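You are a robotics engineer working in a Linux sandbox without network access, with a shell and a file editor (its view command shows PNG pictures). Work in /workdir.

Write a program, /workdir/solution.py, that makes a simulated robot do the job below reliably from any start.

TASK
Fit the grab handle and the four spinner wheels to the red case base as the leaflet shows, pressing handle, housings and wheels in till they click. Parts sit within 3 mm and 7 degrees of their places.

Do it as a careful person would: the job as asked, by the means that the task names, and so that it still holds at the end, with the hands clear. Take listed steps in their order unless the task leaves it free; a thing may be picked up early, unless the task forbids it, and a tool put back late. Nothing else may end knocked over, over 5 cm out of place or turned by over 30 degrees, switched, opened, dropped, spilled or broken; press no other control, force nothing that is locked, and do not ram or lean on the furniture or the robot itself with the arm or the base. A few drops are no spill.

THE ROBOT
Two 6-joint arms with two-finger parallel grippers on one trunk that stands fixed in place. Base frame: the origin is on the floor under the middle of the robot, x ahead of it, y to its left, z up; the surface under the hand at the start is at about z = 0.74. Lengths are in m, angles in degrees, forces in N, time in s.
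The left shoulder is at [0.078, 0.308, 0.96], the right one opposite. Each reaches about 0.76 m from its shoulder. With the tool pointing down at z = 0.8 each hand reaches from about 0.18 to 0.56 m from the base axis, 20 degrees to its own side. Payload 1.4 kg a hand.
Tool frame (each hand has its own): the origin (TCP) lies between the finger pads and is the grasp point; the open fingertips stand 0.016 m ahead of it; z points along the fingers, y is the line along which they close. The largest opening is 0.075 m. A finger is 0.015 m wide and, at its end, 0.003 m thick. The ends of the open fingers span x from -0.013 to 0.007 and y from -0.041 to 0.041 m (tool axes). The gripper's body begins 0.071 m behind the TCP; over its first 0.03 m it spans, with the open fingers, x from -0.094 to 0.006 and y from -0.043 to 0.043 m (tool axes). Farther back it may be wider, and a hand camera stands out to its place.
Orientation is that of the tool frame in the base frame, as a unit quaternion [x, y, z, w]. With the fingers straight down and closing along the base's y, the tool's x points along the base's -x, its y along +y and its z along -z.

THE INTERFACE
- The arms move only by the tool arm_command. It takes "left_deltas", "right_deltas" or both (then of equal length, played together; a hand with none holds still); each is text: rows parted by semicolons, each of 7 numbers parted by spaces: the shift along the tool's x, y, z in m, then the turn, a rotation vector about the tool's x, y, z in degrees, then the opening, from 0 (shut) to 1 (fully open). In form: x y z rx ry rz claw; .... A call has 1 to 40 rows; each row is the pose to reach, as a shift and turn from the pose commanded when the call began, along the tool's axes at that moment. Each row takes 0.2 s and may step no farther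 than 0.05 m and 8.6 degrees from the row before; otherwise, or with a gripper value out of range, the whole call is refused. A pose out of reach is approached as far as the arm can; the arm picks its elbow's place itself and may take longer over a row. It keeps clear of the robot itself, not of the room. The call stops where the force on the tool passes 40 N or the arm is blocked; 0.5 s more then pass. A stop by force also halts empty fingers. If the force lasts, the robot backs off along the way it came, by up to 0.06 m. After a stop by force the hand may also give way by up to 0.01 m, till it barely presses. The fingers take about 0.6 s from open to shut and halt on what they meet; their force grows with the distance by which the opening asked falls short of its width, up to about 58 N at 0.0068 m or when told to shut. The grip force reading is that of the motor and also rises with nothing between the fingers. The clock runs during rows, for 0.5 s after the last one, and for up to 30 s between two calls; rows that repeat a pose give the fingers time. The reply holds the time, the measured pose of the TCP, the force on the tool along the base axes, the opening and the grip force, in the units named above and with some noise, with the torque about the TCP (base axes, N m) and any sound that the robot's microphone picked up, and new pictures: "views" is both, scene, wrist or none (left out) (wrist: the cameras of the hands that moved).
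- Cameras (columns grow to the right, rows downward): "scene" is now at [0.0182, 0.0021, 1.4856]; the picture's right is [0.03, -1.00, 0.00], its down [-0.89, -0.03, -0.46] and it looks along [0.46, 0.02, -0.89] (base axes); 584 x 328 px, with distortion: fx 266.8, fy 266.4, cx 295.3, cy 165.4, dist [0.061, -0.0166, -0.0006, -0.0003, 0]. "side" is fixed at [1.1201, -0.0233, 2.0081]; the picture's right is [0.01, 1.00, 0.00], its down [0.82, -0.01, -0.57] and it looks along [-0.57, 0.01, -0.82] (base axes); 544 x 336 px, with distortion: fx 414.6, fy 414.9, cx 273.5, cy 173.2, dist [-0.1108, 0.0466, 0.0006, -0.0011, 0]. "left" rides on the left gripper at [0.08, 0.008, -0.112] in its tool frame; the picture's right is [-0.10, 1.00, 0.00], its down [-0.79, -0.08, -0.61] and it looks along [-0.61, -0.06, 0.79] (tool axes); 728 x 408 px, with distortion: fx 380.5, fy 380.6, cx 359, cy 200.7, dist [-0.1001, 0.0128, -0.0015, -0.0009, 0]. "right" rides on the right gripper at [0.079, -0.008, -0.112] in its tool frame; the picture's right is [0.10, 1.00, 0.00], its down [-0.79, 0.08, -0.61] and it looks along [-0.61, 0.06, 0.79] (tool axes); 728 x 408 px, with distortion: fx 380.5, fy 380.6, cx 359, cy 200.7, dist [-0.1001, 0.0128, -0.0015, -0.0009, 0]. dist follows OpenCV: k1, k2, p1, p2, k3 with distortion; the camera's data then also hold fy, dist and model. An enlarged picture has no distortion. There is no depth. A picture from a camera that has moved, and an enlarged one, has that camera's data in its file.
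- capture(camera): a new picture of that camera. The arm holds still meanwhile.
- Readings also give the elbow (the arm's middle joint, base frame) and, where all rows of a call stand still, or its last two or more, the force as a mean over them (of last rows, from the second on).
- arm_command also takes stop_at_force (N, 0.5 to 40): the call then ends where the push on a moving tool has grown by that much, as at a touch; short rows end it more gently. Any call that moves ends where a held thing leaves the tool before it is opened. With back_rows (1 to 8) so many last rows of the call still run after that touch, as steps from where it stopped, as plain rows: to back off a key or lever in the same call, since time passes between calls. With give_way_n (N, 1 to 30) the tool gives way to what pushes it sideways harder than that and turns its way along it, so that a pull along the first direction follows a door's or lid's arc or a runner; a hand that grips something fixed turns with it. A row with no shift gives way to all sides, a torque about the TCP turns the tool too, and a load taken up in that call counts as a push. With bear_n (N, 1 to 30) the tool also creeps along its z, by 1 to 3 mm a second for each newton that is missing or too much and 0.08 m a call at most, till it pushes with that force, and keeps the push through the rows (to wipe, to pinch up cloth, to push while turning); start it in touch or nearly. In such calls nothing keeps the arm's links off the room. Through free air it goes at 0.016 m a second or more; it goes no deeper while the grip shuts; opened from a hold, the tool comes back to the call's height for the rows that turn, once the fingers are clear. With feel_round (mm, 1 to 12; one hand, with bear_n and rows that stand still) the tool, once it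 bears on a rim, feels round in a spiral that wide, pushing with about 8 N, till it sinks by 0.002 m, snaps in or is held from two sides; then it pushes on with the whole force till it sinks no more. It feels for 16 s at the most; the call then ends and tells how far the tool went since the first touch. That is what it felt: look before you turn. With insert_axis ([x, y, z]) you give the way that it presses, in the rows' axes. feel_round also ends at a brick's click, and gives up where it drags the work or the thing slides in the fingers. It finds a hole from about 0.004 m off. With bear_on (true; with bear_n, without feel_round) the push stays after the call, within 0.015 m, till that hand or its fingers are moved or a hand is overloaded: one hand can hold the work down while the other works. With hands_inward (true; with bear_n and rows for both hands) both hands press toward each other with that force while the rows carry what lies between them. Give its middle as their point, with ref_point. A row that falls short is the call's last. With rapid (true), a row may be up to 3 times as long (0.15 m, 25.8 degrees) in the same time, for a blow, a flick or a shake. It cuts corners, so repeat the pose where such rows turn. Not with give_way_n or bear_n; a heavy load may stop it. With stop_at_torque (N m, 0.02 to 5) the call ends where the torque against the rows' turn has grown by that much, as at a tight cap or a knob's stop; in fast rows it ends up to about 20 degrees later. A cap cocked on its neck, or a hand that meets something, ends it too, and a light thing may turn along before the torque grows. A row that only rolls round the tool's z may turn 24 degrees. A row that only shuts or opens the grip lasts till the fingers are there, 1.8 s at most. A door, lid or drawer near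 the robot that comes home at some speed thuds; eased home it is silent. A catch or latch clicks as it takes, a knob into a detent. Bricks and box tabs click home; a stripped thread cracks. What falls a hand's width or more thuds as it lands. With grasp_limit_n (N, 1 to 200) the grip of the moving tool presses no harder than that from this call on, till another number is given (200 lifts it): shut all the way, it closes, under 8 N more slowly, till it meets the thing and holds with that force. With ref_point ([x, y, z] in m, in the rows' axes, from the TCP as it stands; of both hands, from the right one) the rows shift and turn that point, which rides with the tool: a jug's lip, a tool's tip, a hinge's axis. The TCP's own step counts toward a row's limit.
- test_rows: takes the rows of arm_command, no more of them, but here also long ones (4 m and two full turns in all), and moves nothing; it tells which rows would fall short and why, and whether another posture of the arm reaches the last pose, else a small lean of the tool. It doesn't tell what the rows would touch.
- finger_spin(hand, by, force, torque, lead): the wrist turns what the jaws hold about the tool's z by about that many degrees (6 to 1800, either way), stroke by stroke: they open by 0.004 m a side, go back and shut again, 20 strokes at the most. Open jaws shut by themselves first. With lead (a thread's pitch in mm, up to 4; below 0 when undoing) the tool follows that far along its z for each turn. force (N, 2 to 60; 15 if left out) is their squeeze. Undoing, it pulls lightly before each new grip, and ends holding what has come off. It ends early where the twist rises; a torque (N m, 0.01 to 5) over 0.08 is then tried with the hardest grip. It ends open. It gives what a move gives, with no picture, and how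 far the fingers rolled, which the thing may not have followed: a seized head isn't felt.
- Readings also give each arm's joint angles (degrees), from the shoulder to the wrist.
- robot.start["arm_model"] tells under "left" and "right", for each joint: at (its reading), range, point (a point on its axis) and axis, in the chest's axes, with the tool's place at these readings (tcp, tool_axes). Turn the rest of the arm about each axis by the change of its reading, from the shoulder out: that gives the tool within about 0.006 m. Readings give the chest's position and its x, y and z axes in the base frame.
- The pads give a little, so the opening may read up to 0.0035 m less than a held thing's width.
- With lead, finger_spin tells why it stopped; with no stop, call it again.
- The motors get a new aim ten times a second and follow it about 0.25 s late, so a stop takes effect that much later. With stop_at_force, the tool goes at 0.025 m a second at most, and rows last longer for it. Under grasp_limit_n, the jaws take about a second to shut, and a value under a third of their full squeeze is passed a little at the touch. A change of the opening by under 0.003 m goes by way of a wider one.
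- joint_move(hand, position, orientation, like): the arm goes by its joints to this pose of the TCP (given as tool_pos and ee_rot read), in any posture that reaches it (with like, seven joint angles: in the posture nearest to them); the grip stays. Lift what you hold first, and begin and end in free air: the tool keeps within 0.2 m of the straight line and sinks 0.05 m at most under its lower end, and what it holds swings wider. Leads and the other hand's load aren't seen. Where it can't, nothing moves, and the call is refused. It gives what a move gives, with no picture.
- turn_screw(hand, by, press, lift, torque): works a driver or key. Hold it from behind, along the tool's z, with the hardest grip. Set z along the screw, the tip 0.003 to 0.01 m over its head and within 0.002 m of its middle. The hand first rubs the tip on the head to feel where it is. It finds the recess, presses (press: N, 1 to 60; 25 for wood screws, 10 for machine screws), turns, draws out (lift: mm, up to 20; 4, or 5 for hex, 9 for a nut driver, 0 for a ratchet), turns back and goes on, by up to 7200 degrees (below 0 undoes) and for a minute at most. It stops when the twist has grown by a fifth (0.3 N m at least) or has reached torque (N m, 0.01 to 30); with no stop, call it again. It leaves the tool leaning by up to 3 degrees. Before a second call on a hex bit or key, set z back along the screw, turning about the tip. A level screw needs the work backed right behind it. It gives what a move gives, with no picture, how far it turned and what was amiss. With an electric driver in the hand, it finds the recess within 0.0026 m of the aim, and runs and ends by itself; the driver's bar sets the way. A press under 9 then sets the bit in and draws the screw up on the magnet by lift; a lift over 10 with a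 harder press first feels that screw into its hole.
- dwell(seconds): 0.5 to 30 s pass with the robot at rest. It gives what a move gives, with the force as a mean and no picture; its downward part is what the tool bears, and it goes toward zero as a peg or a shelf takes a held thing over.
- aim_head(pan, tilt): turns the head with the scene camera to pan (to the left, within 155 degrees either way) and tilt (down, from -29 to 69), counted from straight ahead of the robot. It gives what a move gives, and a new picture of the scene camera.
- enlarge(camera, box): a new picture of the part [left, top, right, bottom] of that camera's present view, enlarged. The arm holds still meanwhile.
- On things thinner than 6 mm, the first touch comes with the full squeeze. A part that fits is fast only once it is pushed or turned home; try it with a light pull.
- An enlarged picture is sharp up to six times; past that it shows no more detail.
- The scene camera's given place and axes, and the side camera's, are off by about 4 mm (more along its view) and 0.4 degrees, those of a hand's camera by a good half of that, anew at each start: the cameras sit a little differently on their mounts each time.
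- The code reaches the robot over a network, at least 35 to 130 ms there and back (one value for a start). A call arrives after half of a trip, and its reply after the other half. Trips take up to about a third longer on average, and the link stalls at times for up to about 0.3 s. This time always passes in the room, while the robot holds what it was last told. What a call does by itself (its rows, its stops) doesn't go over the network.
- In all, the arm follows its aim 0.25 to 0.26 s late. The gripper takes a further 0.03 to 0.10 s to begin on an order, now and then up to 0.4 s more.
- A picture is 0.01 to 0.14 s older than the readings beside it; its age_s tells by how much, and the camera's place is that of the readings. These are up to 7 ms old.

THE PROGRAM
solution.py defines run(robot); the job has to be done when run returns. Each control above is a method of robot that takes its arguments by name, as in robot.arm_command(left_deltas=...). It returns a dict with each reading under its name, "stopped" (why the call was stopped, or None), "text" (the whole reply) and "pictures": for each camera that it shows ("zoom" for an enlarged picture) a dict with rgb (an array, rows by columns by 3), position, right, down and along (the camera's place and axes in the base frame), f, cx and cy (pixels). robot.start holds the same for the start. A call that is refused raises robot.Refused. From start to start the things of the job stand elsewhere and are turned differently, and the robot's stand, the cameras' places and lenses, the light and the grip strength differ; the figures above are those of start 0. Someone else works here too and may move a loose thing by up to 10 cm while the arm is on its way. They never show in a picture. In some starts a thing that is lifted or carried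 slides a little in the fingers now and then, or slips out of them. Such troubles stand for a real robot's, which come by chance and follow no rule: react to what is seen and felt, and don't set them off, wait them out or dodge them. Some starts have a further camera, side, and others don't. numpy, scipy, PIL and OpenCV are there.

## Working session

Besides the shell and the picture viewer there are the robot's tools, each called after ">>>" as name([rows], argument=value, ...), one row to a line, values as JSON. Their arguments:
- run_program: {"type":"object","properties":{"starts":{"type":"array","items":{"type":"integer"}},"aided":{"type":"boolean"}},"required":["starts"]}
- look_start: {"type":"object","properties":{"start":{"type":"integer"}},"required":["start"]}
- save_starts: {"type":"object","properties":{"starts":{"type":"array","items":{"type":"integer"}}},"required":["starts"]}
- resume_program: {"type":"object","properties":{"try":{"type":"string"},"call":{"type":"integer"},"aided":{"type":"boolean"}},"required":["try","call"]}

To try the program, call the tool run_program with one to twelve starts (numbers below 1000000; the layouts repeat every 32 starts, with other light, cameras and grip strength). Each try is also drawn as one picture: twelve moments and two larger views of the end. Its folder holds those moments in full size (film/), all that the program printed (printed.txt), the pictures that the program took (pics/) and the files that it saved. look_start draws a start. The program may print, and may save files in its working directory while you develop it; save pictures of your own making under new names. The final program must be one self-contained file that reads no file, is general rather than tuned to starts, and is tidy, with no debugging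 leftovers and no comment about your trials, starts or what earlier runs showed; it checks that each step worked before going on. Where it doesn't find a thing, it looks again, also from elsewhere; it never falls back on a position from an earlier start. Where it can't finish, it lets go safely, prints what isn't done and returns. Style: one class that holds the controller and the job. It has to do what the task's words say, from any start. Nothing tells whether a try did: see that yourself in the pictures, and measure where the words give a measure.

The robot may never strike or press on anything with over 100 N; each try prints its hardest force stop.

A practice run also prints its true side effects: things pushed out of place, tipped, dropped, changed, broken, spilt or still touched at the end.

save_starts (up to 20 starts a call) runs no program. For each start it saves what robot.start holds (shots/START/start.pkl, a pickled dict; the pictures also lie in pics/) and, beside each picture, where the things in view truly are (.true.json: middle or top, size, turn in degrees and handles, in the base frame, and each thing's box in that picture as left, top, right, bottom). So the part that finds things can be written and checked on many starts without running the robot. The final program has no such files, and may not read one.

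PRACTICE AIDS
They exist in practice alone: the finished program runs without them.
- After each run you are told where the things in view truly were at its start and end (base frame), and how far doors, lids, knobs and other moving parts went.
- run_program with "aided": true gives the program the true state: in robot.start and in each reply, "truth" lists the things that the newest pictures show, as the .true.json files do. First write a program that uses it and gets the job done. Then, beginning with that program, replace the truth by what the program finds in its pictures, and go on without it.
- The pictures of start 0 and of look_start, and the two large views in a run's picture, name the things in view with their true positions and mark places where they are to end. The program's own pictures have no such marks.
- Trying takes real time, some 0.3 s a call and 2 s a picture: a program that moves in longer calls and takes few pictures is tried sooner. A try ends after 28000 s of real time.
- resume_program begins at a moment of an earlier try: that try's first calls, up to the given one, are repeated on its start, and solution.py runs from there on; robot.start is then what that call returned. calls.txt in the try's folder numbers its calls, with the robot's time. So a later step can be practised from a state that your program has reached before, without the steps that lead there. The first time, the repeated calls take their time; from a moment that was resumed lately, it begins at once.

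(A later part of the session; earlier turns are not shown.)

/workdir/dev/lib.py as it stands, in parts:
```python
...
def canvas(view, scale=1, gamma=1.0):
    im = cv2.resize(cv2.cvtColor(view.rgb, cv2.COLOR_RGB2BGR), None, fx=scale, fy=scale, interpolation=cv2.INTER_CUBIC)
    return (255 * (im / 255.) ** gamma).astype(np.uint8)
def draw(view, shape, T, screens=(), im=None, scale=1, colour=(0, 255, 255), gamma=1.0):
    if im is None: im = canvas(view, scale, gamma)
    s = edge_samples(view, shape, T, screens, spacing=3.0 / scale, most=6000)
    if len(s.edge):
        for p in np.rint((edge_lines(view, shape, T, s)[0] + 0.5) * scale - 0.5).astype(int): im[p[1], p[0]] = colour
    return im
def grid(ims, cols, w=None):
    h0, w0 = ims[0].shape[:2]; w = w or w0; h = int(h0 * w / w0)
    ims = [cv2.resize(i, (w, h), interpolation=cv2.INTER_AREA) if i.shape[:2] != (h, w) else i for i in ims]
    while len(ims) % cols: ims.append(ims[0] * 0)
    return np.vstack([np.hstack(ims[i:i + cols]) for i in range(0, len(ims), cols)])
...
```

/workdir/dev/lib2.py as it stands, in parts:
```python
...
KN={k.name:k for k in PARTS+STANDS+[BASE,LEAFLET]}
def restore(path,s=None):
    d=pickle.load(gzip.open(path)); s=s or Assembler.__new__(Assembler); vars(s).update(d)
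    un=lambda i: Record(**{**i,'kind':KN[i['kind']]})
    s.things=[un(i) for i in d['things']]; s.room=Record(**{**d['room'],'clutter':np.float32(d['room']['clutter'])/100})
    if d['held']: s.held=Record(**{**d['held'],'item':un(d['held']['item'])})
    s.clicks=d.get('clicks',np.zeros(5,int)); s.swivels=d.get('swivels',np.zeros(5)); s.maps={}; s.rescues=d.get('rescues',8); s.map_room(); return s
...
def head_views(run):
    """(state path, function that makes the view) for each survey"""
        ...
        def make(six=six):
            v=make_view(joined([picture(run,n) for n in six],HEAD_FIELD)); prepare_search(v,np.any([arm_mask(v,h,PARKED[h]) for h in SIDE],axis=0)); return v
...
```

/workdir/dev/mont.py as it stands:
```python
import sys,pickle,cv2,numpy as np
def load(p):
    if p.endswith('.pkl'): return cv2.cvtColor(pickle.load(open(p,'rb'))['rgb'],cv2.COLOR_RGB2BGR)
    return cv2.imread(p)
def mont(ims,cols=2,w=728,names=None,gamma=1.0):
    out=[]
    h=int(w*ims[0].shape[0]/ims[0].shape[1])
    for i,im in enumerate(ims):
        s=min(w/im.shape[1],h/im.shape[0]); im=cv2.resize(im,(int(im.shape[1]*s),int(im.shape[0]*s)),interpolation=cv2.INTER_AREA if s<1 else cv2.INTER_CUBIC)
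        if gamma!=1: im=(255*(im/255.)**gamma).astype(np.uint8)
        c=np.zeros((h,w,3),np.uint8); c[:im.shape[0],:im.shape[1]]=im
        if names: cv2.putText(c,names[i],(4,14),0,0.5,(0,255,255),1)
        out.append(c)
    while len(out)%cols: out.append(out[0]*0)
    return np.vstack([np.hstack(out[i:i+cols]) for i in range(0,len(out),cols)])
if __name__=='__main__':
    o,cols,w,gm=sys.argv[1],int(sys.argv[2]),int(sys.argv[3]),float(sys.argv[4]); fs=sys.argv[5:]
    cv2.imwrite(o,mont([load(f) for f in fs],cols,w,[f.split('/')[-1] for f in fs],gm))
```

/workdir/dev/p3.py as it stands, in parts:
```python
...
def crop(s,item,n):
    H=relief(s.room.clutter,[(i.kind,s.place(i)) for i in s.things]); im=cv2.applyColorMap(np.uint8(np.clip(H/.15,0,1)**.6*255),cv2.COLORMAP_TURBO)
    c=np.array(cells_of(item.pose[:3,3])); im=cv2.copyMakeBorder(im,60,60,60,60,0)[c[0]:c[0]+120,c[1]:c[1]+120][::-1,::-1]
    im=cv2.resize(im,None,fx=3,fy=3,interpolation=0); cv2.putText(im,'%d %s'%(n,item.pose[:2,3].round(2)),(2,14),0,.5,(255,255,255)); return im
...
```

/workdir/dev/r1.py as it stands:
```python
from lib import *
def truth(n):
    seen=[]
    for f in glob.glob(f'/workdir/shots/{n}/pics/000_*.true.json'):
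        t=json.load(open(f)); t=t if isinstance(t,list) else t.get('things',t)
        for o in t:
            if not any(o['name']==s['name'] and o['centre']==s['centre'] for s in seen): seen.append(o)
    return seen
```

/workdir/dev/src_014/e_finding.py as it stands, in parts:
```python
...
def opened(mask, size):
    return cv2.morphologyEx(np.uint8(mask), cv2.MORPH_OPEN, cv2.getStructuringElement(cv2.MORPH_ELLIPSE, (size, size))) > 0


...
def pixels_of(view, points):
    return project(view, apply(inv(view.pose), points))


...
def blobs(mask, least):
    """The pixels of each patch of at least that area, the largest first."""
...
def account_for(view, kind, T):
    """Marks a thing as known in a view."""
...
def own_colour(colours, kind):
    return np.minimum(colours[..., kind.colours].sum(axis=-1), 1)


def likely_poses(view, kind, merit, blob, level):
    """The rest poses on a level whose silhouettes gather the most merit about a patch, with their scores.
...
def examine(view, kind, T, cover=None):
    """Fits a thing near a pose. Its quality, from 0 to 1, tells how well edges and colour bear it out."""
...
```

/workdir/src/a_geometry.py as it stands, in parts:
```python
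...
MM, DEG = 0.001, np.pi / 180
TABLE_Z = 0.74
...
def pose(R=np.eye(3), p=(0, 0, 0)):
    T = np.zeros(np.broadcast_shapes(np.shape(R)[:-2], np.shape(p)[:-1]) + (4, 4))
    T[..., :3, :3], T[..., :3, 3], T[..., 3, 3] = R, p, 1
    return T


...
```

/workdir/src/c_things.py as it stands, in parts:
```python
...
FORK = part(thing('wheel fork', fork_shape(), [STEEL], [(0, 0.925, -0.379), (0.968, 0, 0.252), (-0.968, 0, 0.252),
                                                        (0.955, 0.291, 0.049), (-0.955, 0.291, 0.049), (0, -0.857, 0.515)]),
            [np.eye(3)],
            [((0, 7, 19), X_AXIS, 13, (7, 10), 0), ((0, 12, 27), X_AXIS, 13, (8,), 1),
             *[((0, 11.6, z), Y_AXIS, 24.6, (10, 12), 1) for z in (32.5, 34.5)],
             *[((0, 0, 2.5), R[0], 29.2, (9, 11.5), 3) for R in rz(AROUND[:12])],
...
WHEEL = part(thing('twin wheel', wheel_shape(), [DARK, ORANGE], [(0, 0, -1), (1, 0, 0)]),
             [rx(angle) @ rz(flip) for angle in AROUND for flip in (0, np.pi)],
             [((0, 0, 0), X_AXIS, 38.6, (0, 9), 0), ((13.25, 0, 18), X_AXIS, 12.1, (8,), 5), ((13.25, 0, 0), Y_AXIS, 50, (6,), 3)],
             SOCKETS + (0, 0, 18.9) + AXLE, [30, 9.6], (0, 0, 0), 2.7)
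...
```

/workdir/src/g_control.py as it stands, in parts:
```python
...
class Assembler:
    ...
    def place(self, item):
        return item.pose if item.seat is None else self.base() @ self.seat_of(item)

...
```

>>> run_program(starts=[3,8,9,10,11,12,13,14])

```text
start 3: the program ran to its end; ended at 1095 s after 866 calls; force stops 0; side effects: none; picture: runs/019_start3/film.png
truly, at the start (base frame, m): red case base middle [0.398, -0.012, 0.767], turned 87.0 degrees; wheel fork middle [0.222, 0.149, 0.753], turned -56.0 degrees; wheel fork middle [0.565, 0.299, 0.754], turned 7.0 degrees; wheel fork middle [0.434, 0.344, 0.754], turned 132.0 degrees; wheel fork middle [0.282, 0.429, 0.754], turned 4.0 degrees; swivel housing middle [0.232, 0.08, 0.754], turned 82.0 degrees; twin wheel middle [0.317, -0.231, 0.765], turned -101.0 degrees; swivel housing middle [0.242, 0.287, 0.754], turned 49.0 degrees; twin wheel middle [0.603, -0.328, 0.765], turned 62.0 degrees; swivel housing middle [0.599, 0.352, 0.754], turned 126.0 degrees; twin wheel middle [0.203, -0.047, 0.765], turned -103.0 degrees; swivel housing middle [0.335, 0.302, 0.754], turned 78.0 degrees; twin wheel middle [0.417, -0.449, 0.765], turned 12.0 degrees; grab handle middle [0.253, -0.334, 0.758], turned 164.0 degrees; wheel stand middle [0.425, -0.3, 0.745], turned -90.0 degrees; fork stand middle [0.45, 0.255, 0.752], turned -90.0 degrees
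truly, at the end (base frame, m): red case base middle [0.394, -0.01, 0.766], turned 87.0 degrees; wheel fork middle [0.328, -0.119, 0.823], turned 87.0 degrees; wheel fork middle [0.338, 0.105, 0.823], turned 87.0 degrees; wheel fork middle [0.452, 0.1, 0.823], turned 88.0 degrees; wheel fork middle [0.441, -0.124, 0.823], turned 88.0 degrees; swivel housing middle [0.332, -0.119, 0.798], turned 87.0 degrees; twin wheel middle [0.433, -0.124, 0.844], turned -93.0 degrees; swivel housing middle [0.456, 0.1, 0.798], turned 177.0 degrees; twin wheel middle [0.32, -0.118, 0.844], turned 87.0 degrees; swivel housing middle [0.446, -0.124, 0.798], turned 87.0 degrees; twin wheel middle [0.329, 0.105, 0.844], turned -93.0 degrees; swivel housing middle [0.342, 0.105, 0.798], turned -3.0 degrees; twin wheel middle [0.443, 0.1, 0.844], turned 88.0 degrees; grab handle middle [0.394, -0.01, 0.803], turned -92.0 degrees; wheel stand middle [0.425, -0.3, 0.745], turned -90.0 degrees; fork stand middle [0.45, 0.255, 0.752], turned -90.0 degrees
Setback: the base isn't where it was
Setback: can't get down to the table
All parts are fitted.

start 8: the program ran to its end; ended at 758 s after 634 calls; force stops 0; side effects: none; picture: runs/019_start8/film.png
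truly, at the start (base frame, m): red case base middle [0.405, 0.022, 0.767], turned -89.0 degrees; wheel fork middle [0.365, 0.214, 0.754], turned 173.0 degrees; wheel fork middle [0.544, 0.107, 0.753], turned -146.0 degrees; wheel fork middle [0.529, 0.429, 0.754], turned 58.0 degrees; wheel fork middle [0.338, 0.51, 0.754], turned -35.0 degrees; swivel housing middle [0.253, 0.335, 0.754], turned 106.0 degrees; twin wheel middle [0.635, -0.167, 0.765], turned 85.0 degrees; swivel housing middle [0.384, 0.414, 0.754], turned 174.0 degrees; twin wheel middle [0.312, -0.383, 0.765], turned 42.0 degrees; swivel housing middle [0.298, 0.229, 0.754], turned -85.0 degrees; twin wheel middle [0.319, -0.178, 0.765], turned -59.0 degrees; swivel housing middle [0.368, 0.318, 0.754], turned 74.0 degrees; twin wheel middle [0.321, -0.296, 0.765], turned 10.0 degrees; grab handle middle [0.419, -0.41, 0.758], turned -165.0 degrees; wheel stand middle [0.475, -0.25, 0.745], turned -90.0 degrees; fork stand middle [0.5, 0.305, 0.752], turned -90.0 degrees
truly, at the end (base frame, m): red case base middle [0.404, 0.023, 0.766], turned -89.0 degrees; wheel fork middle [0.35, 0.134, 0.823], turned -90.0 degrees; wheel fork middle [0.353, -0.09, 0.823], turned -89.0 degrees; wheel fork middle [0.464, 0.135, 0.823], turned -91.0 degrees; wheel fork middle [0.467, -0.089, 0.823], turned -90.0 degrees; swivel housing middle [0.459, 0.135, 0.798], turned 91.0 degrees; twin wheel middle [0.358, 0.134, 0.844], turned 90.0 degrees; swivel housing middle [0.345, 0.134, 0.798], turned -179.0 degrees; twin wheel middle [0.472, 0.135, 0.844], turned 91.0 degrees; swivel housing middle [0.463, -0.089, 0.798], turned 1.0 degrees; twin wheel middle [0.475, -0.089, 0.844], turned 91.0 degrees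; swivel housing middle [0.349, -0.09, 0.798], turned 91.0 degrees; twin wheel middle [0.361, -0.09, 0.844], turned 90.0 degrees; grab handle middle [0.404, 0.023, 0.803], turned -89.0 degrees; fork stand middle [0.5, 0.305, 0.752], turned -90.0 degrees; wheel stand middle [0.475, -0.25, 0.745], turned -90.0 degrees
All parts are fitted.

start 9: the program ran to its end; ended at 998 s after 744 calls; force stops 0; side effects: none; picture: runs/019_start9/film.png
truly, at the start (base frame, m): red case base middle [0.441, 0.111, 0.767], turned -37.0 degrees; wheel fork middle [0.646, 0.456, 0.754], turned 77.0 degrees; wheel fork middle [0.614, 0.398, 0.754], turned -36.0 degrees; wheel fork middle [0.424, 0.521, 0.754], turned -110.0 degrees; wheel fork middle [0.477, 0.293, 0.754], turned 143.0 degrees; swivel housing middle [0.401, 0.351, 0.754], turned 143.0 degrees; twin wheel middle [0.687, -0.201, 0.765], turned 19.0 degrees; swivel housing middle [0.312, 0.598, 0.754], turned 82.0 degrees; twin wheel middle [0.726, -0.112, 0.765], turned 170.0 degrees; swivel housing middle [0.365, 0.458, 0.754], turned 109.0 degrees; twin wheel middle [0.398, -0.249, 0.765], turned 44.0 degrees; swivel housing middle [0.483, 0.591, 0.754], turned -144.0 degrees; twin wheel middle [0.489, -0.291, 0.765], turned 11.0 degrees; grab handle middle [0.382, -0.129, 0.758], turned 58.0 degrees; fork stand middle [0.55, 0.405, 0.752], turned -90.0 degrees; wheel stand middle [0.525, -0.15, 0.745], turned -90.0 degrees
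truly, at the end (base frame, m): red case base middle [0.438, 0.112, 0.766], turned -37.0 degrees; wheel fork middle [0.386, 0.228, 0.823], turned -38.0 degrees; wheel fork middle [0.496, 0.002, 0.823], turned -37.0 degrees; wheel fork middle [0.565, 0.093, 0.823], turned -38.0 degrees; wheel fork middle [0.317, 0.138, 0.823], turned -38.0 degrees; swivel housing middle [0.562, 0.09, 0.798], turned 143.0 degrees; twin wheel middle [0.322, 0.144, 0.844], turned 142.0 degrees; swivel housing middle [0.383, 0.225, 0.798], turned 53.0 degrees; twin wheel middle [0.726, -0.112, 0.765], turned 170.0 degrees; swivel housing middle [0.314, 0.134, 0.798], turned -37.0 degrees; twin wheel middle [0.392, 0.235, 0.844], turned 143.0 degrees; swivel housing middle [0.493, -0.001, 0.798], turned 143.0 degrees; twin wheel middle [0.501, 0.009, 0.844], turned -37.0 degrees; grab handle middle [0.438, 0.112, 0.803], turned 143.0 degrees; fork stand middle [0.55, 0.405, 0.752], turned -90.0 degrees
Setback: the twin wheel isn't where it was
Setback: the twin wheel isn't where it was
Setback: the twin wheel isn't where it was
Setback: the twin wheel isn't where it was
Setback: the twin wheel isn't where it was
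Setback: the twin wheel isn't where it was
Setback: the twin wheel isn't where it was
Setback: the twin wheel isn't where it was
Setback: the twin wheel isn't where it was
Setback: the twin wheel isn't where it was
Not fitted: 1 x twin wheel

start 10: the program ran to its end; ended at 806 s after 669 calls; force stops 0; side effects: none; picture: runs/019_start10/film.png
truly, at the start (base frame, m): red case base middle [0.538, 0.09, 0.767], turned -92.0 degrees; wheel fork middle [0.386, 0.342, 0.754], turned 84.0 degrees; wheel fork middle [0.437, 0.354, 0.753], turned 155.0 degrees; wheel fork middle [0.365, 0.268, 0.754], turned 50.0 degrees; wheel fork middle [0.537, 0.42, 0.756], turned 8.0 degrees; swivel housing middle [0.379, 0.095, 0.754], turned 172.0 degrees; twin wheel middle [0.614, -0.31, 0.765], turned -171.0 degrees; swivel housing middle [0.416, 0.509, 0.754], turned 137.0 degrees; twin wheel middle [0.593, -0.364, 0.765], turned 116.0 degrees; swivel housing middle [0.657, 0.499, 0.754], turned 107.0 degrees; twin wheel middle [0.425, -0.176, 0.765], turned 8.0 degrees; swivel housing middle [0.53, 0.54, 0.754], turned 86.0 degrees; twin wheel middle [0.391, -0.074, 0.765], turned -158.0 degrees; grab handle middle [0.432, -0.28, 0.758], turned -104.0 degrees; wheel stand middle [0.576, -0.203, 0.745], turned -87.0 degrees; fork stand middle [0.548, 0.345, 0.752], turned -96.0 degrees
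truly, at the end (base frame, m): red case base middle [0.534, 0.089, 0.766], turned -93.0 degrees; wheel fork middle [0.476, -0.021, 0.823], turned -93.0 degrees; wheel fork middle [0.59, -0.027, 0.823], turned -93.0 degrees; wheel fork middle [0.487, 0.203, 0.823], turned -93.0 degrees; wheel fork middle [0.601, 0.197, 0.823], turned -93.0 degrees; swivel housing middle [0.597, 0.198, 0.798], turned -93.0 degrees; twin wheel middle [0.598, -0.027, 0.844], turned -93.0 degrees; swivel housing middle [0.472, -0.02, 0.798], turned 87.0 degrees; twin wheel middle [0.484, -0.021, 0.844], turned 87.0 degrees; swivel housing middle [0.585, -0.026, 0.798], turned 87.0 degrees; twin wheel middle [0.496, 0.202, 0.844], turned 87.0 degrees; swivel housing middle [0.483, 0.203, 0.798], turned -3.0 degrees; twin wheel middle [0.61, 0.197, 0.844], turned -93.0 degrees; grab handle middle [0.534, 0.089, 0.803], turned -93.0 degrees; fork stand middle [0.548, 0.345, 0.752], turned -96.0 degrees
Setback: the swivel housing isn't where it was
Setback: the wheel fork didn't go in
All parts are fitted.

start 11: the program ran to its end; ended at 765 s after 622 calls; force stops 0; side effects: none; picture: runs/019_start11/film.png
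truly, at the start (base frame, m): red case base middle [0.355, 0.13, 0.767], turned -90.0 degrees; wheel fork middle [0.53, 0.283, 0.754], turned -68.0 degrees; wheel fork middle [0.518, 0.164, 0.754], turned -160.0 degrees; wheel fork middle [0.344, 0.533, 0.753], turned 113.0 degrees; wheel fork middle [0.22, 0.232, 0.754], turned -146.0 degrees; swivel housing middle [0.206, 0.082, 0.754], turned 137.0 degrees; twin wheel middle [0.22, -0.107, 0.765], turned 161.0 degrees; swivel housing middle [0.231, 0.463, 0.754], turned 12.0 degrees; twin wheel middle [0.638, -0.077, 0.765], turned -163.0 degrees; swivel housing middle [0.326, 0.394, 0.754], turned -90.0 degrees; twin wheel middle [0.381, -0.154, 0.771], turned -90.0 degrees; swivel housing middle [0.209, 0.347, 0.754], turned -167.0 degrees; twin wheel middle [0.496, -0.039, 0.765], turned -44.0 degrees; grab handle middle [0.289, -0.105, 0.758], turned -92.0 degrees; fork stand middle [0.45, 0.405, 0.752], turned -90.0 degrees; wheel stand middle [0.425, -0.15, 0.745], turned -90.0 degrees
truly, at the end (base frame, m): red case base middle [0.368, 0.126, 0.767], turned -88.0 degrees; wheel fork middle [0.53, 0.283, 0.754], turned -68.0 degrees; wheel fork middle [0.518, 0.164, 0.754], turned -160.0 degrees; wheel fork middle [0.344, 0.533, 0.753], turned 113.0 degrees; wheel fork middle [0.22, 0.232, 0.754], turned -146.0 degrees; swivel housing middle [0.205, 0.082, 0.754], turned 136.0 degrees; twin wheel middle [0.22, -0.107, 0.765], turned 161.0 degrees; swivel housing middle [0.421, 0.24, 0.798], turned 2.0 degrees; twin wheel middle [0.638, -0.077, 0.765], turned -163.0 degrees; swivel housing middle [0.429, 0.016, 0.798], turned -178.0 degrees; twin wheel middle [0.381, -0.154, 0.771], turned -90.0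 degrees; swivel housing middle [0.307, 0.236, 0.798], turned -87.0 degrees; twin wheel middle [0.496, -0.039, 0.765], turned -44.0 degrees; grab handle middle [0.368, 0.126, 0.803], turned -88.0 degrees; fork stand middle [0.45, 0.405, 0.752], turned -90.0 degrees; wheel stand middle [0.425, -0.15, 0.745], turned -90.0 degrees
Setback: the right hand's camera can't make out the base
Setback: can't get at the swivel housing
Setback: can't get at the swivel housing
Setback: can't get at the swivel housing
Setback: can't get at the swivel housing
Setback: can't get at the swivel housing
Setback: can't get at the swivel housing
Setback: can't get at the swivel housing
Setback: can't get at the swivel housing
Setback: can't get at the swivel housing
Setback: can't get at the swivel housing
Setback: can't get at the swivel housing
Setback: can't get at the swivel housing
Setback: can't get at the swivel housing
Setback: can't get at the swivel housing
Setback: can't get at the swivel housing
Setback: can't get at the swivel housing
Setback: can't get at the swivel housing
Setback: can't get at the swivel housing
Not fitted: 1 x swivel housing, 4 x wheel fork, 4 x twin wheel

start 12: the program ran to its end; ended at 1110 s after 915 calls; force stops 0; side effects: none; picture: runs/019_start12/film.png
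truly, at the start (base frame, m): red case base middle [0.455, 0.08, 0.767], turned -90.0 degrees; wheel fork middle [0.416, 0.28, 0.754], turned 73.0 degrees; wheel fork middle [0.622, 0.072, 0.754], turned -28.0 degrees; wheel fork middle [0.535, 0.358, 0.759], turned -143.0 degrees; wheel fork middle [0.499, 0.497, 0.754], turned -104.0 degrees; swivel housing middle [0.352, 0.301, 0.754], turned 161.0 degrees; twin wheel middle [0.483, -0.383, 0.765], turned -32.0 degrees; swivel housing middle [0.334, 0.508, 0.754], turned -83.0 degrees; twin wheel middle [0.714, -0.24, 0.765], turned 117.0 degrees; swivel housing middle [0.294, 0.114, 0.754], turned 65.0 degrees; twin wheel middle [0.609, -0.039, 0.765], turned -60.0 degrees; swivel housing middle [0.679, 0.379, 0.754], turned 51.0 degrees; twin wheel middle [0.572, -0.356, 0.765], turned 146.0 degrees; grab handle middle [0.345, -0.239, 0.758], turned -21.0 degrees; wheel stand middle [0.525, -0.2, 0.745], turned -90.0 degrees; fork stand middle [0.542, 0.399, 0.752], turned -94.0 degrees
truly, at the end (base frame, m): red case base middle [0.451, 0.08, 0.766], turned -90.0 degrees; wheel fork middle [0.512, 0.192, 0.823], turned -90.0 degrees; wheel fork middle [0.398, -0.032, 0.823], turned -91.0 degrees; wheel fork middle [0.398, 0.192, 0.823], turned -90.0 degrees; wheel fork middle [0.512, -0.032, 0.823], turned -90.0 degrees; swivel housing middle [0.394, -0.032, 0.798], turned -180.0 degrees; twin wheel middle [0.52, -0.032, 0.844], turned -90.0 degrees; swivel housing middle [0.394, 0.192, 0.798], turned 180.0 degrees; twin wheel middle [0.52, 0.192, 0.844], turned 90.0 degrees; swivel housing middle [0.508, 0.192, 0.798], turned 180.0 degrees; twin wheel middle [0.407, -0.033, 0.844], turned -91.0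 degrees; swivel housing middle [0.508, -0.032, 0.798], turned 0.0 degrees; twin wheel middle [0.407, 0.192, 0.844], turned 89.0 degrees; grab handle middle [0.451, 0.08, 0.803], turned 90.0 degrees; fork stand middle [0.542, 0.399, 0.752], turned -94.0 degrees
Setback: the swivel housing didn't click
Setback: the swivel housing isn't where it was
Setback: can't get at the wheel fork
Setback: the left arm stopped: stopped in row 1 (left hand): the held thing left the tool; the commanded pose is now the measured one
Setback: the twin wheel isn't where it was
All parts are fitted.

start 13: the program ran to its end; ended at 971 s after 777 calls; force stops 3, the hardest at 40 N; side effects: none; picture: runs/019_start13/film.png
truly, at the start (base frame, m): red case base middle [0.42, -0.006, 0.767], turned -84.0 degrees; wheel fork middle [0.643, 0.215, 0.753], turned -53.0 degrees; wheel fork middle [0.556, 0.079, 0.754], turned 108.0 degrees; wheel fork middle [0.758, 0.237, 0.754], turned 174.0 degrees; wheel fork middle [0.523, 0.36, 0.753], turned -59.0 degrees; swivel housing middle [0.312, 0.232, 0.754], turned -70.0 degrees; twin wheel middle [0.499, -0.451, 0.765], turned -112.0 degrees; swivel housing middle [0.414, 0.288, 0.754], turned 110.0 degrees; twin wheel middle [0.691, -0.344, 0.765], turned -92.0 degrees; swivel housing middle [0.434, 0.207, 0.754], turned -95.0 degrees; twin wheel middle [0.647, -0.434, 0.765], turned 145.0 degrees; swivel housing middle [0.399, 0.385, 0.754], turned -120.0 degrees; twin wheel middle [0.34, -0.351, 0.765], turned -47.0 degrees; grab handle middle [0.335, -0.235, 0.758], turned -40.0 degrees; wheel stand middle [0.525, -0.3, 0.745], turned -90.0 degrees; fork stand middle [0.543, 0.24, 0.752], turned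 -88.0 degrees
truly, at the end (base frame, m): red case base middle [0.42, -0.007, 0.766], turned -84.0 degrees; wheel fork middle [0.379, -0.123, 0.823], turned -84.0 degrees; wheel fork middle [0.492, -0.112, 0.823], turned -84.0 degrees; wheel fork middle [0.357, 0.099, 0.823], turned -85.0 degrees; wheel fork middle [0.47, 0.111, 0.823], turned -84.0 degrees; swivel housing middle [0.488, -0.112, 0.798], turned -84.0 degrees; twin wheel middle [0.388, -0.122, 0.844], turned -84.0 degrees; swivel housing middle [0.375, -0.124, 0.798], turned 6.0 degrees; twin wheel middle [0.479, 0.111, 0.844], turned -84.0 degrees; swivel housing middle [0.352, 0.099, 0.798], turned -174.0 degrees; twin wheel middle [0.365, 0.1, 0.844], turned -84.0 degrees; swivel housing middle [0.466, 0.111, 0.798], turned -174.0 degrees; twin wheel middle [0.501, -0.111, 0.844], turned -84.0 degrees; grab handle middle [0.42, -0.007, 0.803], turned 96.0 degrees; wheel stand middle [0.525, -0.3, 0.745], turned -90.0 degrees
Setback: the right arm stopped: stopped in row 1 (right hand): the force on the tool passed its limit at 40 N (the readings are from after the stop); the commanded pose is now the measured one
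Setback: the right arm stopped: stopped in row 5 (right hand): the force on the tool passed its limit at 40 N (the readings are from after the stop); the commanded pose is now the measured one
Setback: the right arm stopped: stopped in row 1 (right hand): the force on the tool passed its limit at 40 N (the readings are from after the stop); the commanded pose is now the measured one
Setback: the twin wheel isn't where it was
Setback: the twin wheel isn't where it was
Setback: the twin wheel isn't where it was
Setback: the twin wheel isn't where it was
All parts are fitted.

start 14: the program ran to its end; ended at 830 s after 678 calls; force stops 0; side effects: none; picture: runs/019_start14/film.png
truly, at the start (base frame, m): red case base middle [0.406, 0.003, 0.767], turned -179.0 degrees; wheel fork middle [0.454, 0.166, 0.754], turned 57.0 degrees; wheel fork middle [0.264, 0.12, 0.754], turned 158.0 degrees; wheel fork middle [0.497, 0.349, 0.753], turned 39.0 degrees; wheel fork middle [0.419, 0.251, 0.753], turned -166.0 degrees; swivel housing middle [0.325, 0.245, 0.754], turned -151.0 degrees; twin wheel middle [0.446, -0.21, 0.765], turned -121.0 degrees; swivel housing middle [0.352, 0.359, 0.754], turned 67.0 degrees; twin wheel middle [0.275, -0.425, 0.765], turned -86.0 degrees; swivel housing middle [0.392, 0.159, 0.754], turned 88.0 degrees; twin wheel middle [0.269, -0.313, 0.765], turned -134.0 degrees; swivel housing middle [0.651, 0.291, 0.754], turned 110.0 degrees; twin wheel middle [0.429, -0.159, 0.765], turned 74.0 degrees; grab handle middle [0.347, -0.262, 0.758], turned -88.0 degrees; fork stand middle [0.5, 0.255, 0.752], turned -90.0 degrees; wheel stand middle [0.482, -0.311, 0.745], turned -85.0 degrees
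truly, at the end (base frame, m): red case base middle [0.398, -0.002, 0.766], turned 178.0 degrees; wheel fork middle [0.512, 0.046, 0.823], turned 177.0 degrees; wheel fork middle [0.283, -0.059, 0.823], turned 177.0 degrees; wheel fork middle [0.289, 0.055, 0.823], turned 178.0 degrees; wheel fork middle [0.508, -0.069, 0.823], turned 178.0 degrees; swivel housing middle [0.512, 0.05, 0.798], turned 178.0 degrees; twin wheel middle [0.283, -0.068, 0.844], turned -2.0 degrees; swivel housing middle [0.508, -0.064, 0.798], turned -2.0 degrees; twin wheel middle [0.507, -0.077, 0.844], turned -2.0 degrees; swivel housing middle [0.284, -0.055, 0.798], turned 178.0 degrees; twin wheel middle [0.288, 0.046, 0.844], turned -2.0 degrees; swivel housing middle [0.289, 0.059, 0.798], turned -2.0 degrees; twin wheel middle [0.511, 0.037, 0.844], turned -3.0 degrees; grab handle middle [0.398, -0.002, 0.803], turned -3.0 degrees; wheel stand middle [0.482, -0.311, 0.745], turned -85.0 degrees; fork stand middle [0.5, 0.255, 0.752], turned -90.0 degrees
Setback: the wheel fork didn't go in
Setback: the twin wheel isn't where it was
All parts are fitted.
```

```bash
cd /workdir; python3 dev/brief.py 019 | cut -c1-1500
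```

```text
019_start3 | Rhol r8 w54 >tab15 | Rwhr r4 w38 >tab0 | har r6 w22 >1 ok | hol r4 w54 >14 ok | hol r4 w54 >1 ok | hol r5 w54 >45 !!217 the base isn't where it was >45 ok | hol r4 w54 >30 ok | fol r6 w13 >hou30 | for r2 w13 >46 ok | fol r7 w13 >hou60 | for r0 w13 >15 ok | fol (0.55,0.29) r11 w13 >hou45 | fol r0 w13 >0 ok | fol (0.21,0.17) r27 w24 >tab15 !!548 can't get down to the table >tab15 | fol (0.30,0.32) r22 w10 >tab15 | for (0.24,-0.16) r13 w24 >hou61 | for r2 w24 >3 ok | whr r0 w38 >13 ok | whr r1 w38 >42 ok | whr r2 w38 >0 ok | whr r2 w38 >30 ok END clock 1095 real 1201 cpu 199 

019_start8 | har r0 w22 >15 ok | hol r2 w54 >0 ok | hol r4 w54 >30 ok | hol r1 w54 >15 ok | hol r1 w54 >0 ok | fol r5 w13 >hou30 | fol r0 w13 >15 ok | fol r6 w13 >hou60 | for sk99 r0 w13 ok | fol r8 w13 >hou60 | fol r0 w13 >0 ok | fol (0.56,0.11) r17 w10 >tab21 | for r8 w24 >59 ok | whr r4 w50 >30 ok | whr r2 w38 >13 ok | whr r5 w38 >43 ok | whr r6 w50 >47 {HEARD pop call 603} | whl sk99 r0 w38 ok END clock 757 real 872 cpu 135 

019_start9 | hal r2 w22 >30 ok | hol r4 w54 >30 ok | hol r4 w54 >29 ok | hol r4 w54 >30 ok | hol r2 w54 >0 ok | fol r5 w13 >29 ok | fol r7 w13 >45 ok | fol (0.42,0.52) r10 w13 >hou60 | fol sk99 r3 w24 | fol sk99 r2 w24 {HEARD pop call 360} ok | fol (0.63,0.40) r24 w10 >tab47 | fol (0.33,0.43) r15 w10 >tab36 | for r3 w13 >59 ok | whr r2 w38 >30 ok | whl r5 w38 >1 ok | whr (0.69,-0.20) r11 w50 >46 ok | whr (0.73,-0.12) r22 !!612 the twin wheel isn't where it was | whr (0.73,-0.12) r24 !!626 the twin wheel isn't where it was | whr (0.73,-0.12) r27 !!640 the twin wheel isn't where it was | whr (0.73,-0.12) r29 !!654 the twin wheel isn't where it was | whr (0.73,-0.12) r30 !!668 the twin wheel isn't where it was | whr (0.73,-0.12) r32 !!682 the twin wheel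 isn't where it was | whr sk-62 (0.73,-0.12) r47 !!696 the twin wheel isn't where it was | whr (0.73,-0.12) r34 !!710 the twin wheel isn't where it was | whr (0.73,-0.12) r39 !!724 the twin wheel isn't where it was | whr (0.73,-0.12) r40 !!738 the twin wheel isn't where it was END clock 998 real 1071 cpu 224 

019_start10 | har r6 w22 >45 ok | hol r4 w54 >31 ok | hol r5 w54 !!117 the swivel housing isn't where it was | hol r6 w54 >30 ok | hol r6 w54 >30 ok | hol r8 w54 >45 ok | fol r2 w13 >46 ok | fol (0.38,0.26) r9 w13 >hou31 | fol r2 w13 >14 ok | fol (0.40,0.34) r9 w13 >hou46 | for sk99 r1 w13 ok | fol (0.45,0.35) r22 w10 >tab1 | for (0.37,0.12) r14 w10 >tab37 | for r2 w13 >45 !!462 the wheel fork didn't go in >45 ok | whr r4 w38 >32 ok | whl r1 w38 >44 ok | whl r4 w38 >13 ok | whr r6 w50 >47 ok END clock 806 real 925 cpu 141 

019_start11 !!29 the right hand's camera can't make out the base | Rhor sk-35 (0.21,0.09) r17 w54 !!74 can't get at the swivel housing | Rhor (0.21,0.09) r18 w54 !!93 can't get at the swivel housing | Rhor sk-35 (0.21,0.09) r21 w54 !!112 can't get at the swivel housing | Rhor (0.21,0.09) r22 w54 !!131 can't get at the swivel housing | Rhor sk-62 (0.21,0.09) r25 w54 !!150 can't get at the swivel housing | Rhor (0.21,0.09) r28 w54 !!169 can't get at the swivel housing | Rhor sk-35 (0.21,0.09) r27 w54 !!188 can't get at the swivel housing | Rhor sk-62 (0.21,0.09) r31 w54 !!207 can't get at the swivel housing | hal r0 w22 >14 ok | hol r1 w54 >15 ok | hol r3 w54 >14 ok | hol r3 w54 >30 ok | hol (0.21,0.09) r36 w54 !!385 can't get at the swivel housing | hol (0.21,0.09) r27 w54 !!410 can't get at the swivel housing | hol (0.21,0.09) r32 w54 !!435 can't get at the swivel housing | hol (0.21,0.09) r33 w54 !!460 can't get at the swivel housing | hol sk-20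 (0.21,0.09) r36 w54 !!485 can't get at the swivel housing | hol (0.21,0.09) r40 w54 !!510 can't get at the swivel housing | hol (0.21,0.09) r36 w54 !!535 can't get at the swivel housing | hol (0.21,0.09) r34 w54 !!560 can't get at the swivel housing | hol (0.21,0.09) r37 w54 !!585 can't get at the swivel housing | hol (0.21,0.09) r40 w54 !!610 can't get at the swivel housing END clock 765 real 767 cpu 152 

019_start12 | Rwhr r2 w38 >tab2 | Rfol (0.63,0.07) r9 w29 >tab27 | har r2 w22 >29 ok | hol r2 w54 >0 ok | hol r3 w54 >15 ok | hol r6 w54 >45 !!221 the swivel housing didn't click >tab45 | hor r4 w54 >30 ok | hol (0.34,0.51) r13 w54 >tab44 | hol r4 !!308 the swivel housing isn't where it was | hol (0.34,0.36) r16 w54 >tab45 | hol r6 w54 >59 ok | fol r5 w13 >hou31 | fol r0 w13 >15 ok | for r7 w13 !!464 can't get at the wheel fork | fol r8 w13 >hou47 | for sk99 r0 w13 ok | fol r6 w13 >tab18 | for r2 w13 >45 ok | fol (0.54,0.35) r17 w10 >tab19 | fol r7 w24 >tab45 !!630 the left arm stopped: stopped in row 1 (left hand): the held thing lef | fol r8 w24 >60 ok | whr r0 w38 >27 ok | whr r2 w38 >15 ok | whr (0.72,-0.24) r11 w12 >tab2 | whl r0 w38 >14 ok | whr (0.58,-0.36) r9 !!859 the twin wheel isn't where it was | whr r4 w38 >58 ok END clock 1110 real 1207 cpu 213 

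019_start13 | Rfol r4 w13 >tab25 | har r0 w22 >15 ok | hol r3 w54 >15 ok | hol r5 w54 >46 ok | hol r3 w54 >0 ok | hol r4 w54 >31 ok | for r5 w13 >hou61 | for sk99 r0 w13 ok | fol (0.53,0.35) r8 w24 >61 ok | fol (0.64,0.22) r18 w10 >tab32 | for r8 w24 !!380 the right arm stopped: stopped in row 1 (right hand): the force on the | for (0.34,-0.23) r11 w24 !!397 the right arm stopped: stopped in row 5 (right hand): the force on the | for (0.34,-0.23) r16 w24 !!417 the right arm stopped: stopped in row 1 (right hand): the force on the | for (0.34,-0.23) r16 w10 >tab16 | for r6 w24 >61 ok | fol (0.76,0.24) r26 w29 >tab47 | fol r3 w13 >30 ok | whr r0 w38 >14 ok | whr r2 w38 >43 ok | whr r0 w38 >15 ok | whr (0.65,-0.44) r12 !!684 the twin wheel isn't where it was | whr (0.64,-0.44) r12 !!698 the twin wheel isn't where it was | whr (0.64,-0.44) r14 !!712 the twin wheel isn't where it was | whr (0.64,-0.44) r15 !!726 the twin wheel isn't where it was | whr r5 w50 >29 ok END clock 971 real 1129 cpu 235 

019_start14 | har r0 w22 >15 ok | hol r4 w54 >15 ok | hol r5 w54 >46 ok | hol r2 w54 >0 ok | hol (0.66,0.29) r9 w54 >30 ok | fol r3 w13 >46 ok | fol (0.27,0.13) r9 w10 >tab22 | fol r4 w13 >44 !!307 the wheel fork didn't go in >45 ok | fol (0.51,0.36) r18 w10 >tab37 | fol r6 w13 >45 ok | fol (0.43,0.25) r25 w10 >tab0 | for (0.37,0.30) r18 w24 >hou58 | for r5 w24 >47 ok | whr r1 w38 >29 ok | whr r4 w50 >33 ok | whr r0 !!583 the twin wheel isn't where it was | whr r0 w38 >1 ok | whr r0 w38 >12 ok END clock 829 real 959 cpu 160 
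```

```bash
cd /workdir; cat dev/span.sh dev/before.py; dev/span.sh 019_start9 596 627 200; python3 dev/mont.py /tmp/m.png 3 520 1 $(python3 dev/before.py 019_start9 "twin wheel isn" | cut -d' ' -f1-6)
```

```text
#!/bin/sh
# span.sh run_start from to : log lines between two call numbers
awk -v a=$2 -v b=$3 '{ if (match($0,/call [0-9]+/)) c=substr($0,RSTART+5,RLENGTH-5)+0; if (c>=a && c<=b) print }' /workdir/runs/$1/log.txt | sed 's/tool corr//; s/  */ /g; s/\[ /[/g' | cut -c1-${4:-120}
"""dev: before.py run_start pattern -> the last look before each matching setback"""
import sys,re
L=open('/workdir/runs/%s/log.txt'%sys.argv[1]).read().split('\n'); out=[]
for i,l in enumerate(L):
    if l.startswith('SETBACK') and re.search(sys.argv[2],l):
        j=max(k for k in range(i) if L[k].startswith(' look')); out.append('/workdir/runs/%s/%s.jpg'%(sys.argv[1],L[j].split()[1]))
        print(l.split()[2],L[j].split()[1],' ; '.join(re.sub(r'\s+',' ',x)[:44] for x in L[j+1:i]),file=sys.stderr)
print(' '.join(out))
 HEARD snap call 597
 off [-0.7 0.4 -0.5 -0.4 -0. -0.1]
 off [-0.7 0.4 -0.5 -0.4 -0. -0.1]
 opening 57.0 -> 57.3 call 599
 look w144 call 601 right [49 43 72 51 44 -91]
 base 0.48 n565 [0.2 -0.1 -0.6 -0. -0.2 -0.2]
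 part 0.57 n541 [1. -0.2 -0.5 -0.2 0.2 -0.2]
CHECKED twin wheel done swivel -0.1 [1 2 2 2 1]
SURVEY s145 call 610 clock 710 real 791 cpu 118 (+2.1) missing [] ba0.47 le0.75 st0.66 st0.64 wh0.24
PLAN skew 0 twin wheel right (0.733 -0.116 0.763) up 83 risk 21.7 tilt 55 cpu 7.8
 look w146 call 612 right [18 62 57 6 -8 5]
 part 0.12 n269 [-1.1 2.7 -1. -5.8 8.2 -1.3]
 part 0.14 n317 [0.3 1.3 7.3 -5. 3.1 7.7]
 ANEW twin wheel [('(0.733 -0.116 0.763)', np.float64(0.24))]
SETBACK call 612 RuntimeError: the twin wheel isn't where it was
 opening 82.9 -> 74.9 call 614
SURVEY s147 call 624 clock 738 real 820 cpu 129 (+1.9) missing [] ba0.47 le0.75 st0.66 st0.64 wh0.26
PLAN skew 0 twin wheel right (0.733 -0.116 0.763) up 83 risk 23.9 tilt 53 cpu 8.7
 look w148 call 626 right [12 67 45 18 18 -21]
 part 0.12 n301 [-3.9 4.8 -2. 1.6 -3.4 -0.3]
 part 0.12 n408 [-6.9 11. 14.9 4. 7.9 -4. ]
 ANEW twin wheel [('(0.733 -0.116 0.763)', np.float64(0.26))]
SETBACK call 626 RuntimeError: the twin wheel isn't where it was612 w146  part 0.12 n269 [-1.1 2.7 -1. -5.8 8.2 -1.3] ;  part 0.14 n317 [ 0.3 1.3 7.3 -5. 3.1 7.7] ;  ANEW twin wheel [('(0.733 -0.116 0.763)', n
626 w148  part 0.12 n301 [-3.9 4.8 -2. 1.6 -3.4 -0.3] ;  part 0.12 n408 [-6.9 11. 14.9 4. 7.9 -4. ] ;  ANEW twin wheel [('(0.733 -0.116 0.763)', n
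640 w150  part 0.14 n329 [0.1 3.2 8.3 4.8 3.7 7.1] ;  part 0.14 n328 [0.3 3.1 8.4 1.4 2. 8.7] ;  ANEW twin wheel [('(0.733 -0.116 0.763)', n
654 w152  part 0.12 n296 [-1.4 4.7 3.3 2. -5.6 3.1] ;  part 0.12 n301 [-1.7 4.9 2.9 1.6 -4.7 2.3] ;  ANEW twin wheel [('(0.733 -0.116 0.763)', n
668 w154  part 0.14 n335 [-0.8 5.3 5.3 1.8 2.8 0.7] ;  part 0.15 n347 [ 2.7 -2.4 11.2 0.4 6.6 2.2] ;  ANEW twin wheel [('(0.733 -0.116 0.763)', n
682 w156  part 0.13 n416 [-2.5 5.9 1.4 5.4 -3.2 2.2] ;  part 0.13 n412 [-0.5 6. 7. 0.9 -4.6 1.2] ;  ANEW twin wheel [('(0.730 -0.110 0.765)', n
696 w158  part 0.14 n428 [-10.7 -2. 3.1 -0.8 2.6 15.9 ;  part 0.11 n420 [ -9.4 -2.2 -11.2 -1.7 -3.3  ;  ANEW twin wheel [('(0.735 -0.116 0.761)', n
710 w160  part 0.16 n326 [ 0.9 -5.7 -1.7 -4.3 -5.8 4. ;  part 0.15 n321 [ 4.4 -10.1 -6.4 -3.2 -5.6 2 ;  ANEW twin wheel [('(0.733 -0.116 0.763)', n
724 w162  part 0.15 n279 [-1.4 -6.9 3.1 1.5 -4.1 1.6] ;  part 0.16 n269 [-4.9 0.4 11.9 -0.5 -3.8 4.2 ;  ANEW twin wheel [('(0.733 -0.116 0.763)', n
738 w164  part 0.10 n294 [-1.5 -7. 0.4 0.3 -3.9 9.9] ;  part 0.12 n262 [-5.9 0.9 3.3 3.3 4.5 9.4] ;  ANEW twin wheel [('(0.733 -0.116 0.763)', n
```

View /tmp/m.png

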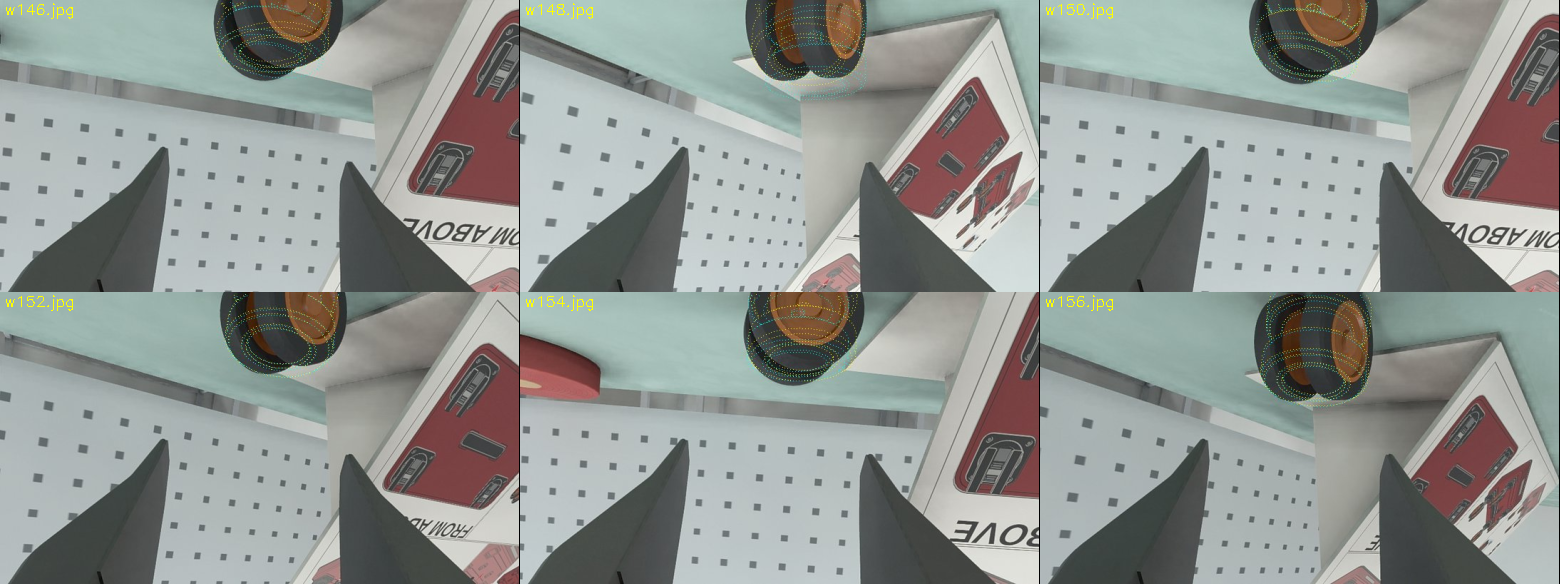

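```bash
cd /workdir; cat > dev/a2.py <<'E'
from lib2 import *
run,call,x,y,name=sys.argv[1:6]; kind=[k for k in KN.values() if name in k.name][-1] if name!='wheel' else WHEEL
if name=='fork': kind=FORK
hv=dict((int(p[-7:-3]),(p,m)) for p,m in head_views('/workdir/runs/'+run)); p,make=hv[int(call)]; v=make(); s=restore(p); spot=np.array([float(x),float(y),.76])
near_=[i for i in s.things if i.kind is kind and norm(s.place(i)[:3,3]-spot)<.04]
for i in s.things:
    if i not in near_: account_for(v,i.kind,s.place(i))
c=pixels_of(v,spot).astype(int); crop=lambda im,k=4: im[k*(c[1]-50):k*(c[1]+50),k*(c[0]-60):k*(c[0]+60)]
ims=[crop(canvas(v,4,.7))]
own=own_colour(v.colours,kind)*~v.taken; merit=np.float32(own-(1-own)*np.where(v.veiled,.1,1))
ims.append(crop(cv2.resize(np.uint8(np.dstack([v.taken*255,v.table*100,own*255])),None,fx=4,fy=4,interpolation=0)))
for blob in blobs(opened((own>.75)&v.table,5),30):
    if norm(blob.mean(0)-c)<40:
        gs=likely_poses(v,kind,merit,blob,TABLE_Z); fs=[examine(v,kind,g.pose) for g in gs]
        print(len(blob),[(round(g.score),g.spare*1,round(np.arccos(g.pose[2,2])/DEG),round(np.arctan2(g.pose[1,0],g.pose[0,0])/DEG),round(f.quality,2)) for g,f in zip(gs,fs)])
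        for f in sorted(fs,key=lambda f:-f.quality)[:2]: ims.append(crop(draw(v,kind.shape,inv(v.pose)@f.pose,v.screens,scale=4,gamma=.7)))
cv2.imwrite('/tmp/m.png',grid(ims[:4],4,400))
E
python3 dev/a2.py 019_start9 610 0.726 -0.112 wheel; cp /tmp/m.png /tmp/m1.png; grep -n SURVEY runs/019_start13/log.txt | tail -7 | cut -c1-150; dev/span.sh 019_start13 682 700;  python3 dev/a2.py 019_start13 682 0.647 -0.434 wheel; python3 -c "
import cv2,numpy as np; cv2.imwrite('/tmp/m.png',np.vstack([cv2.imread('/tmp/m1.png'),cv2.imread('/tmp/m.png')]))"
```

```text
754:SURVEY s152 call 644 clock 806 real 948 cpu 186 (+1.9) missing [] ba0.54 le0.78 st0.67 st0.64 wh0.45 wh0.25
817:SURVEY s161 call 682 clock 844 real 989 cpu 192 (+1.9) missing [] ba0.54 le0.76 st0.67 st0.63 wh0.24
830:SURVEY s163 call 696 clock 865 real 1011 cpu 202 (+1.8) missing [] ba0.54 le0.78 st0.67 st0.64 wh0.24
843:SURVEY s165 call 710 clock 886 real 1032 cpu 211 (+1.4) missing [] ba0.54 le0.77 st0.67 st0.64 wh0.24
856:SURVEY s167 call 724 clock 906 real 1054 cpu 219 (+1.5) missing [] ba0.54 le0.78 st0.67 st0.63 wh0.23
869:SURVEY s169 call 738 clock 927 real 1078 cpu 228 (+2.1) missing [] ba0.54 le0.76 st0.66 st0.63 wh0.46
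933:SURVEY s178 call 777 clock 971 real 1129 cpu 235 (+2.2) missing [] ba0.54 le0.78 st0.67 st0.64
SURVEY s161 call 682 clock 844 real 989 cpu 192 (+1.9) missing [] ba0.54 le0.76 st0.67 st0.63 wh0.24
PLAN skew 0 twin wheel right (0.645 -0.441 0.761) up 87 risk 11.7 tilt 47 cpu 7.0
 TEXT call 683 stops so far: 3, the hardest at 40 N
 look w162 call 684 right [-20 52 69 22 29 -39]
 part 0.12 n277 [-0.4 -3.2 -1. 1.5 -1.7 -5.1]
 part 0.12 n266 [-1. -3.9 -5.6 0.2 4.1 -2.7]
 ANEW twin wheel [('(0.645 -0.441 0.761)', np.float64(0.24))]
SETBACK call 684 RuntimeError: the twin wheel isn't where it was
 TEXT call 685 stops so far: 3, the hardest at 40 N
 TEXT call 686 stops so far: 3, the hardest at 40 N
 opening 82.7 -> 74.7 call 686
 TEXT call 687 stops so far: 3, the hardest at 40 N
 TEXT call 689 stops so far: 3, the hardest at 40 N
SURVEY s163 call 696 clock 865 real 1011 cpu 202 (+1.8) missing [] ba0.54 le0.78 st0.67 st0.64 wh0.24
PLAN skew 0 twin wheel right (0.644 -0.439 0.763) up 84 risk 12.2 tilt 54 cpu 7.1
 TEXT call 697 stops so far: 3, the hardest at 40 N
 look w164 call 698 right [-10 42 95 -11 -10 3]
 part 0.15 n268 [0.3 -5. -3.7 -4.7 1.1 -2.5]
 part 0.14 n249 [-0.9 -4.1 -4.3 1.4 9.9 -2.5]
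 ANEW twin wheel [('(0.644 -0.439 0.763)', np.float64(0.24))]
SETBACK call 698 RuntimeError: the twin wheel isn't where it was
 TEXT call 699 stops so far: 3, the hardest at 40 N
 TEXT call 700 stops so far: 3, the hardest at 40 N
 opening 82.7 -> 74.7 call 700Traceback (most recent call last):
  File "/workdir/dev/a2.py", line 7, in <module>
    if i not in near_: account_for(v,i.kind,s.place(i))
       ^^^^^^^^^^^^^^
ValueError: The truth value of an array with more than one element is ambiguous. Use a.any() or a.all()
Traceback (most recent call last):
  File "/workdir/dev/a2.py", line 7, in <module>
    if i not in near_: account_for(v,i.kind,s.place(i))
       ^^^^^^^^^^^^^^
ValueError: The truth value of an array with more than one element is ambiguous. Use a.any() or a.all()
```

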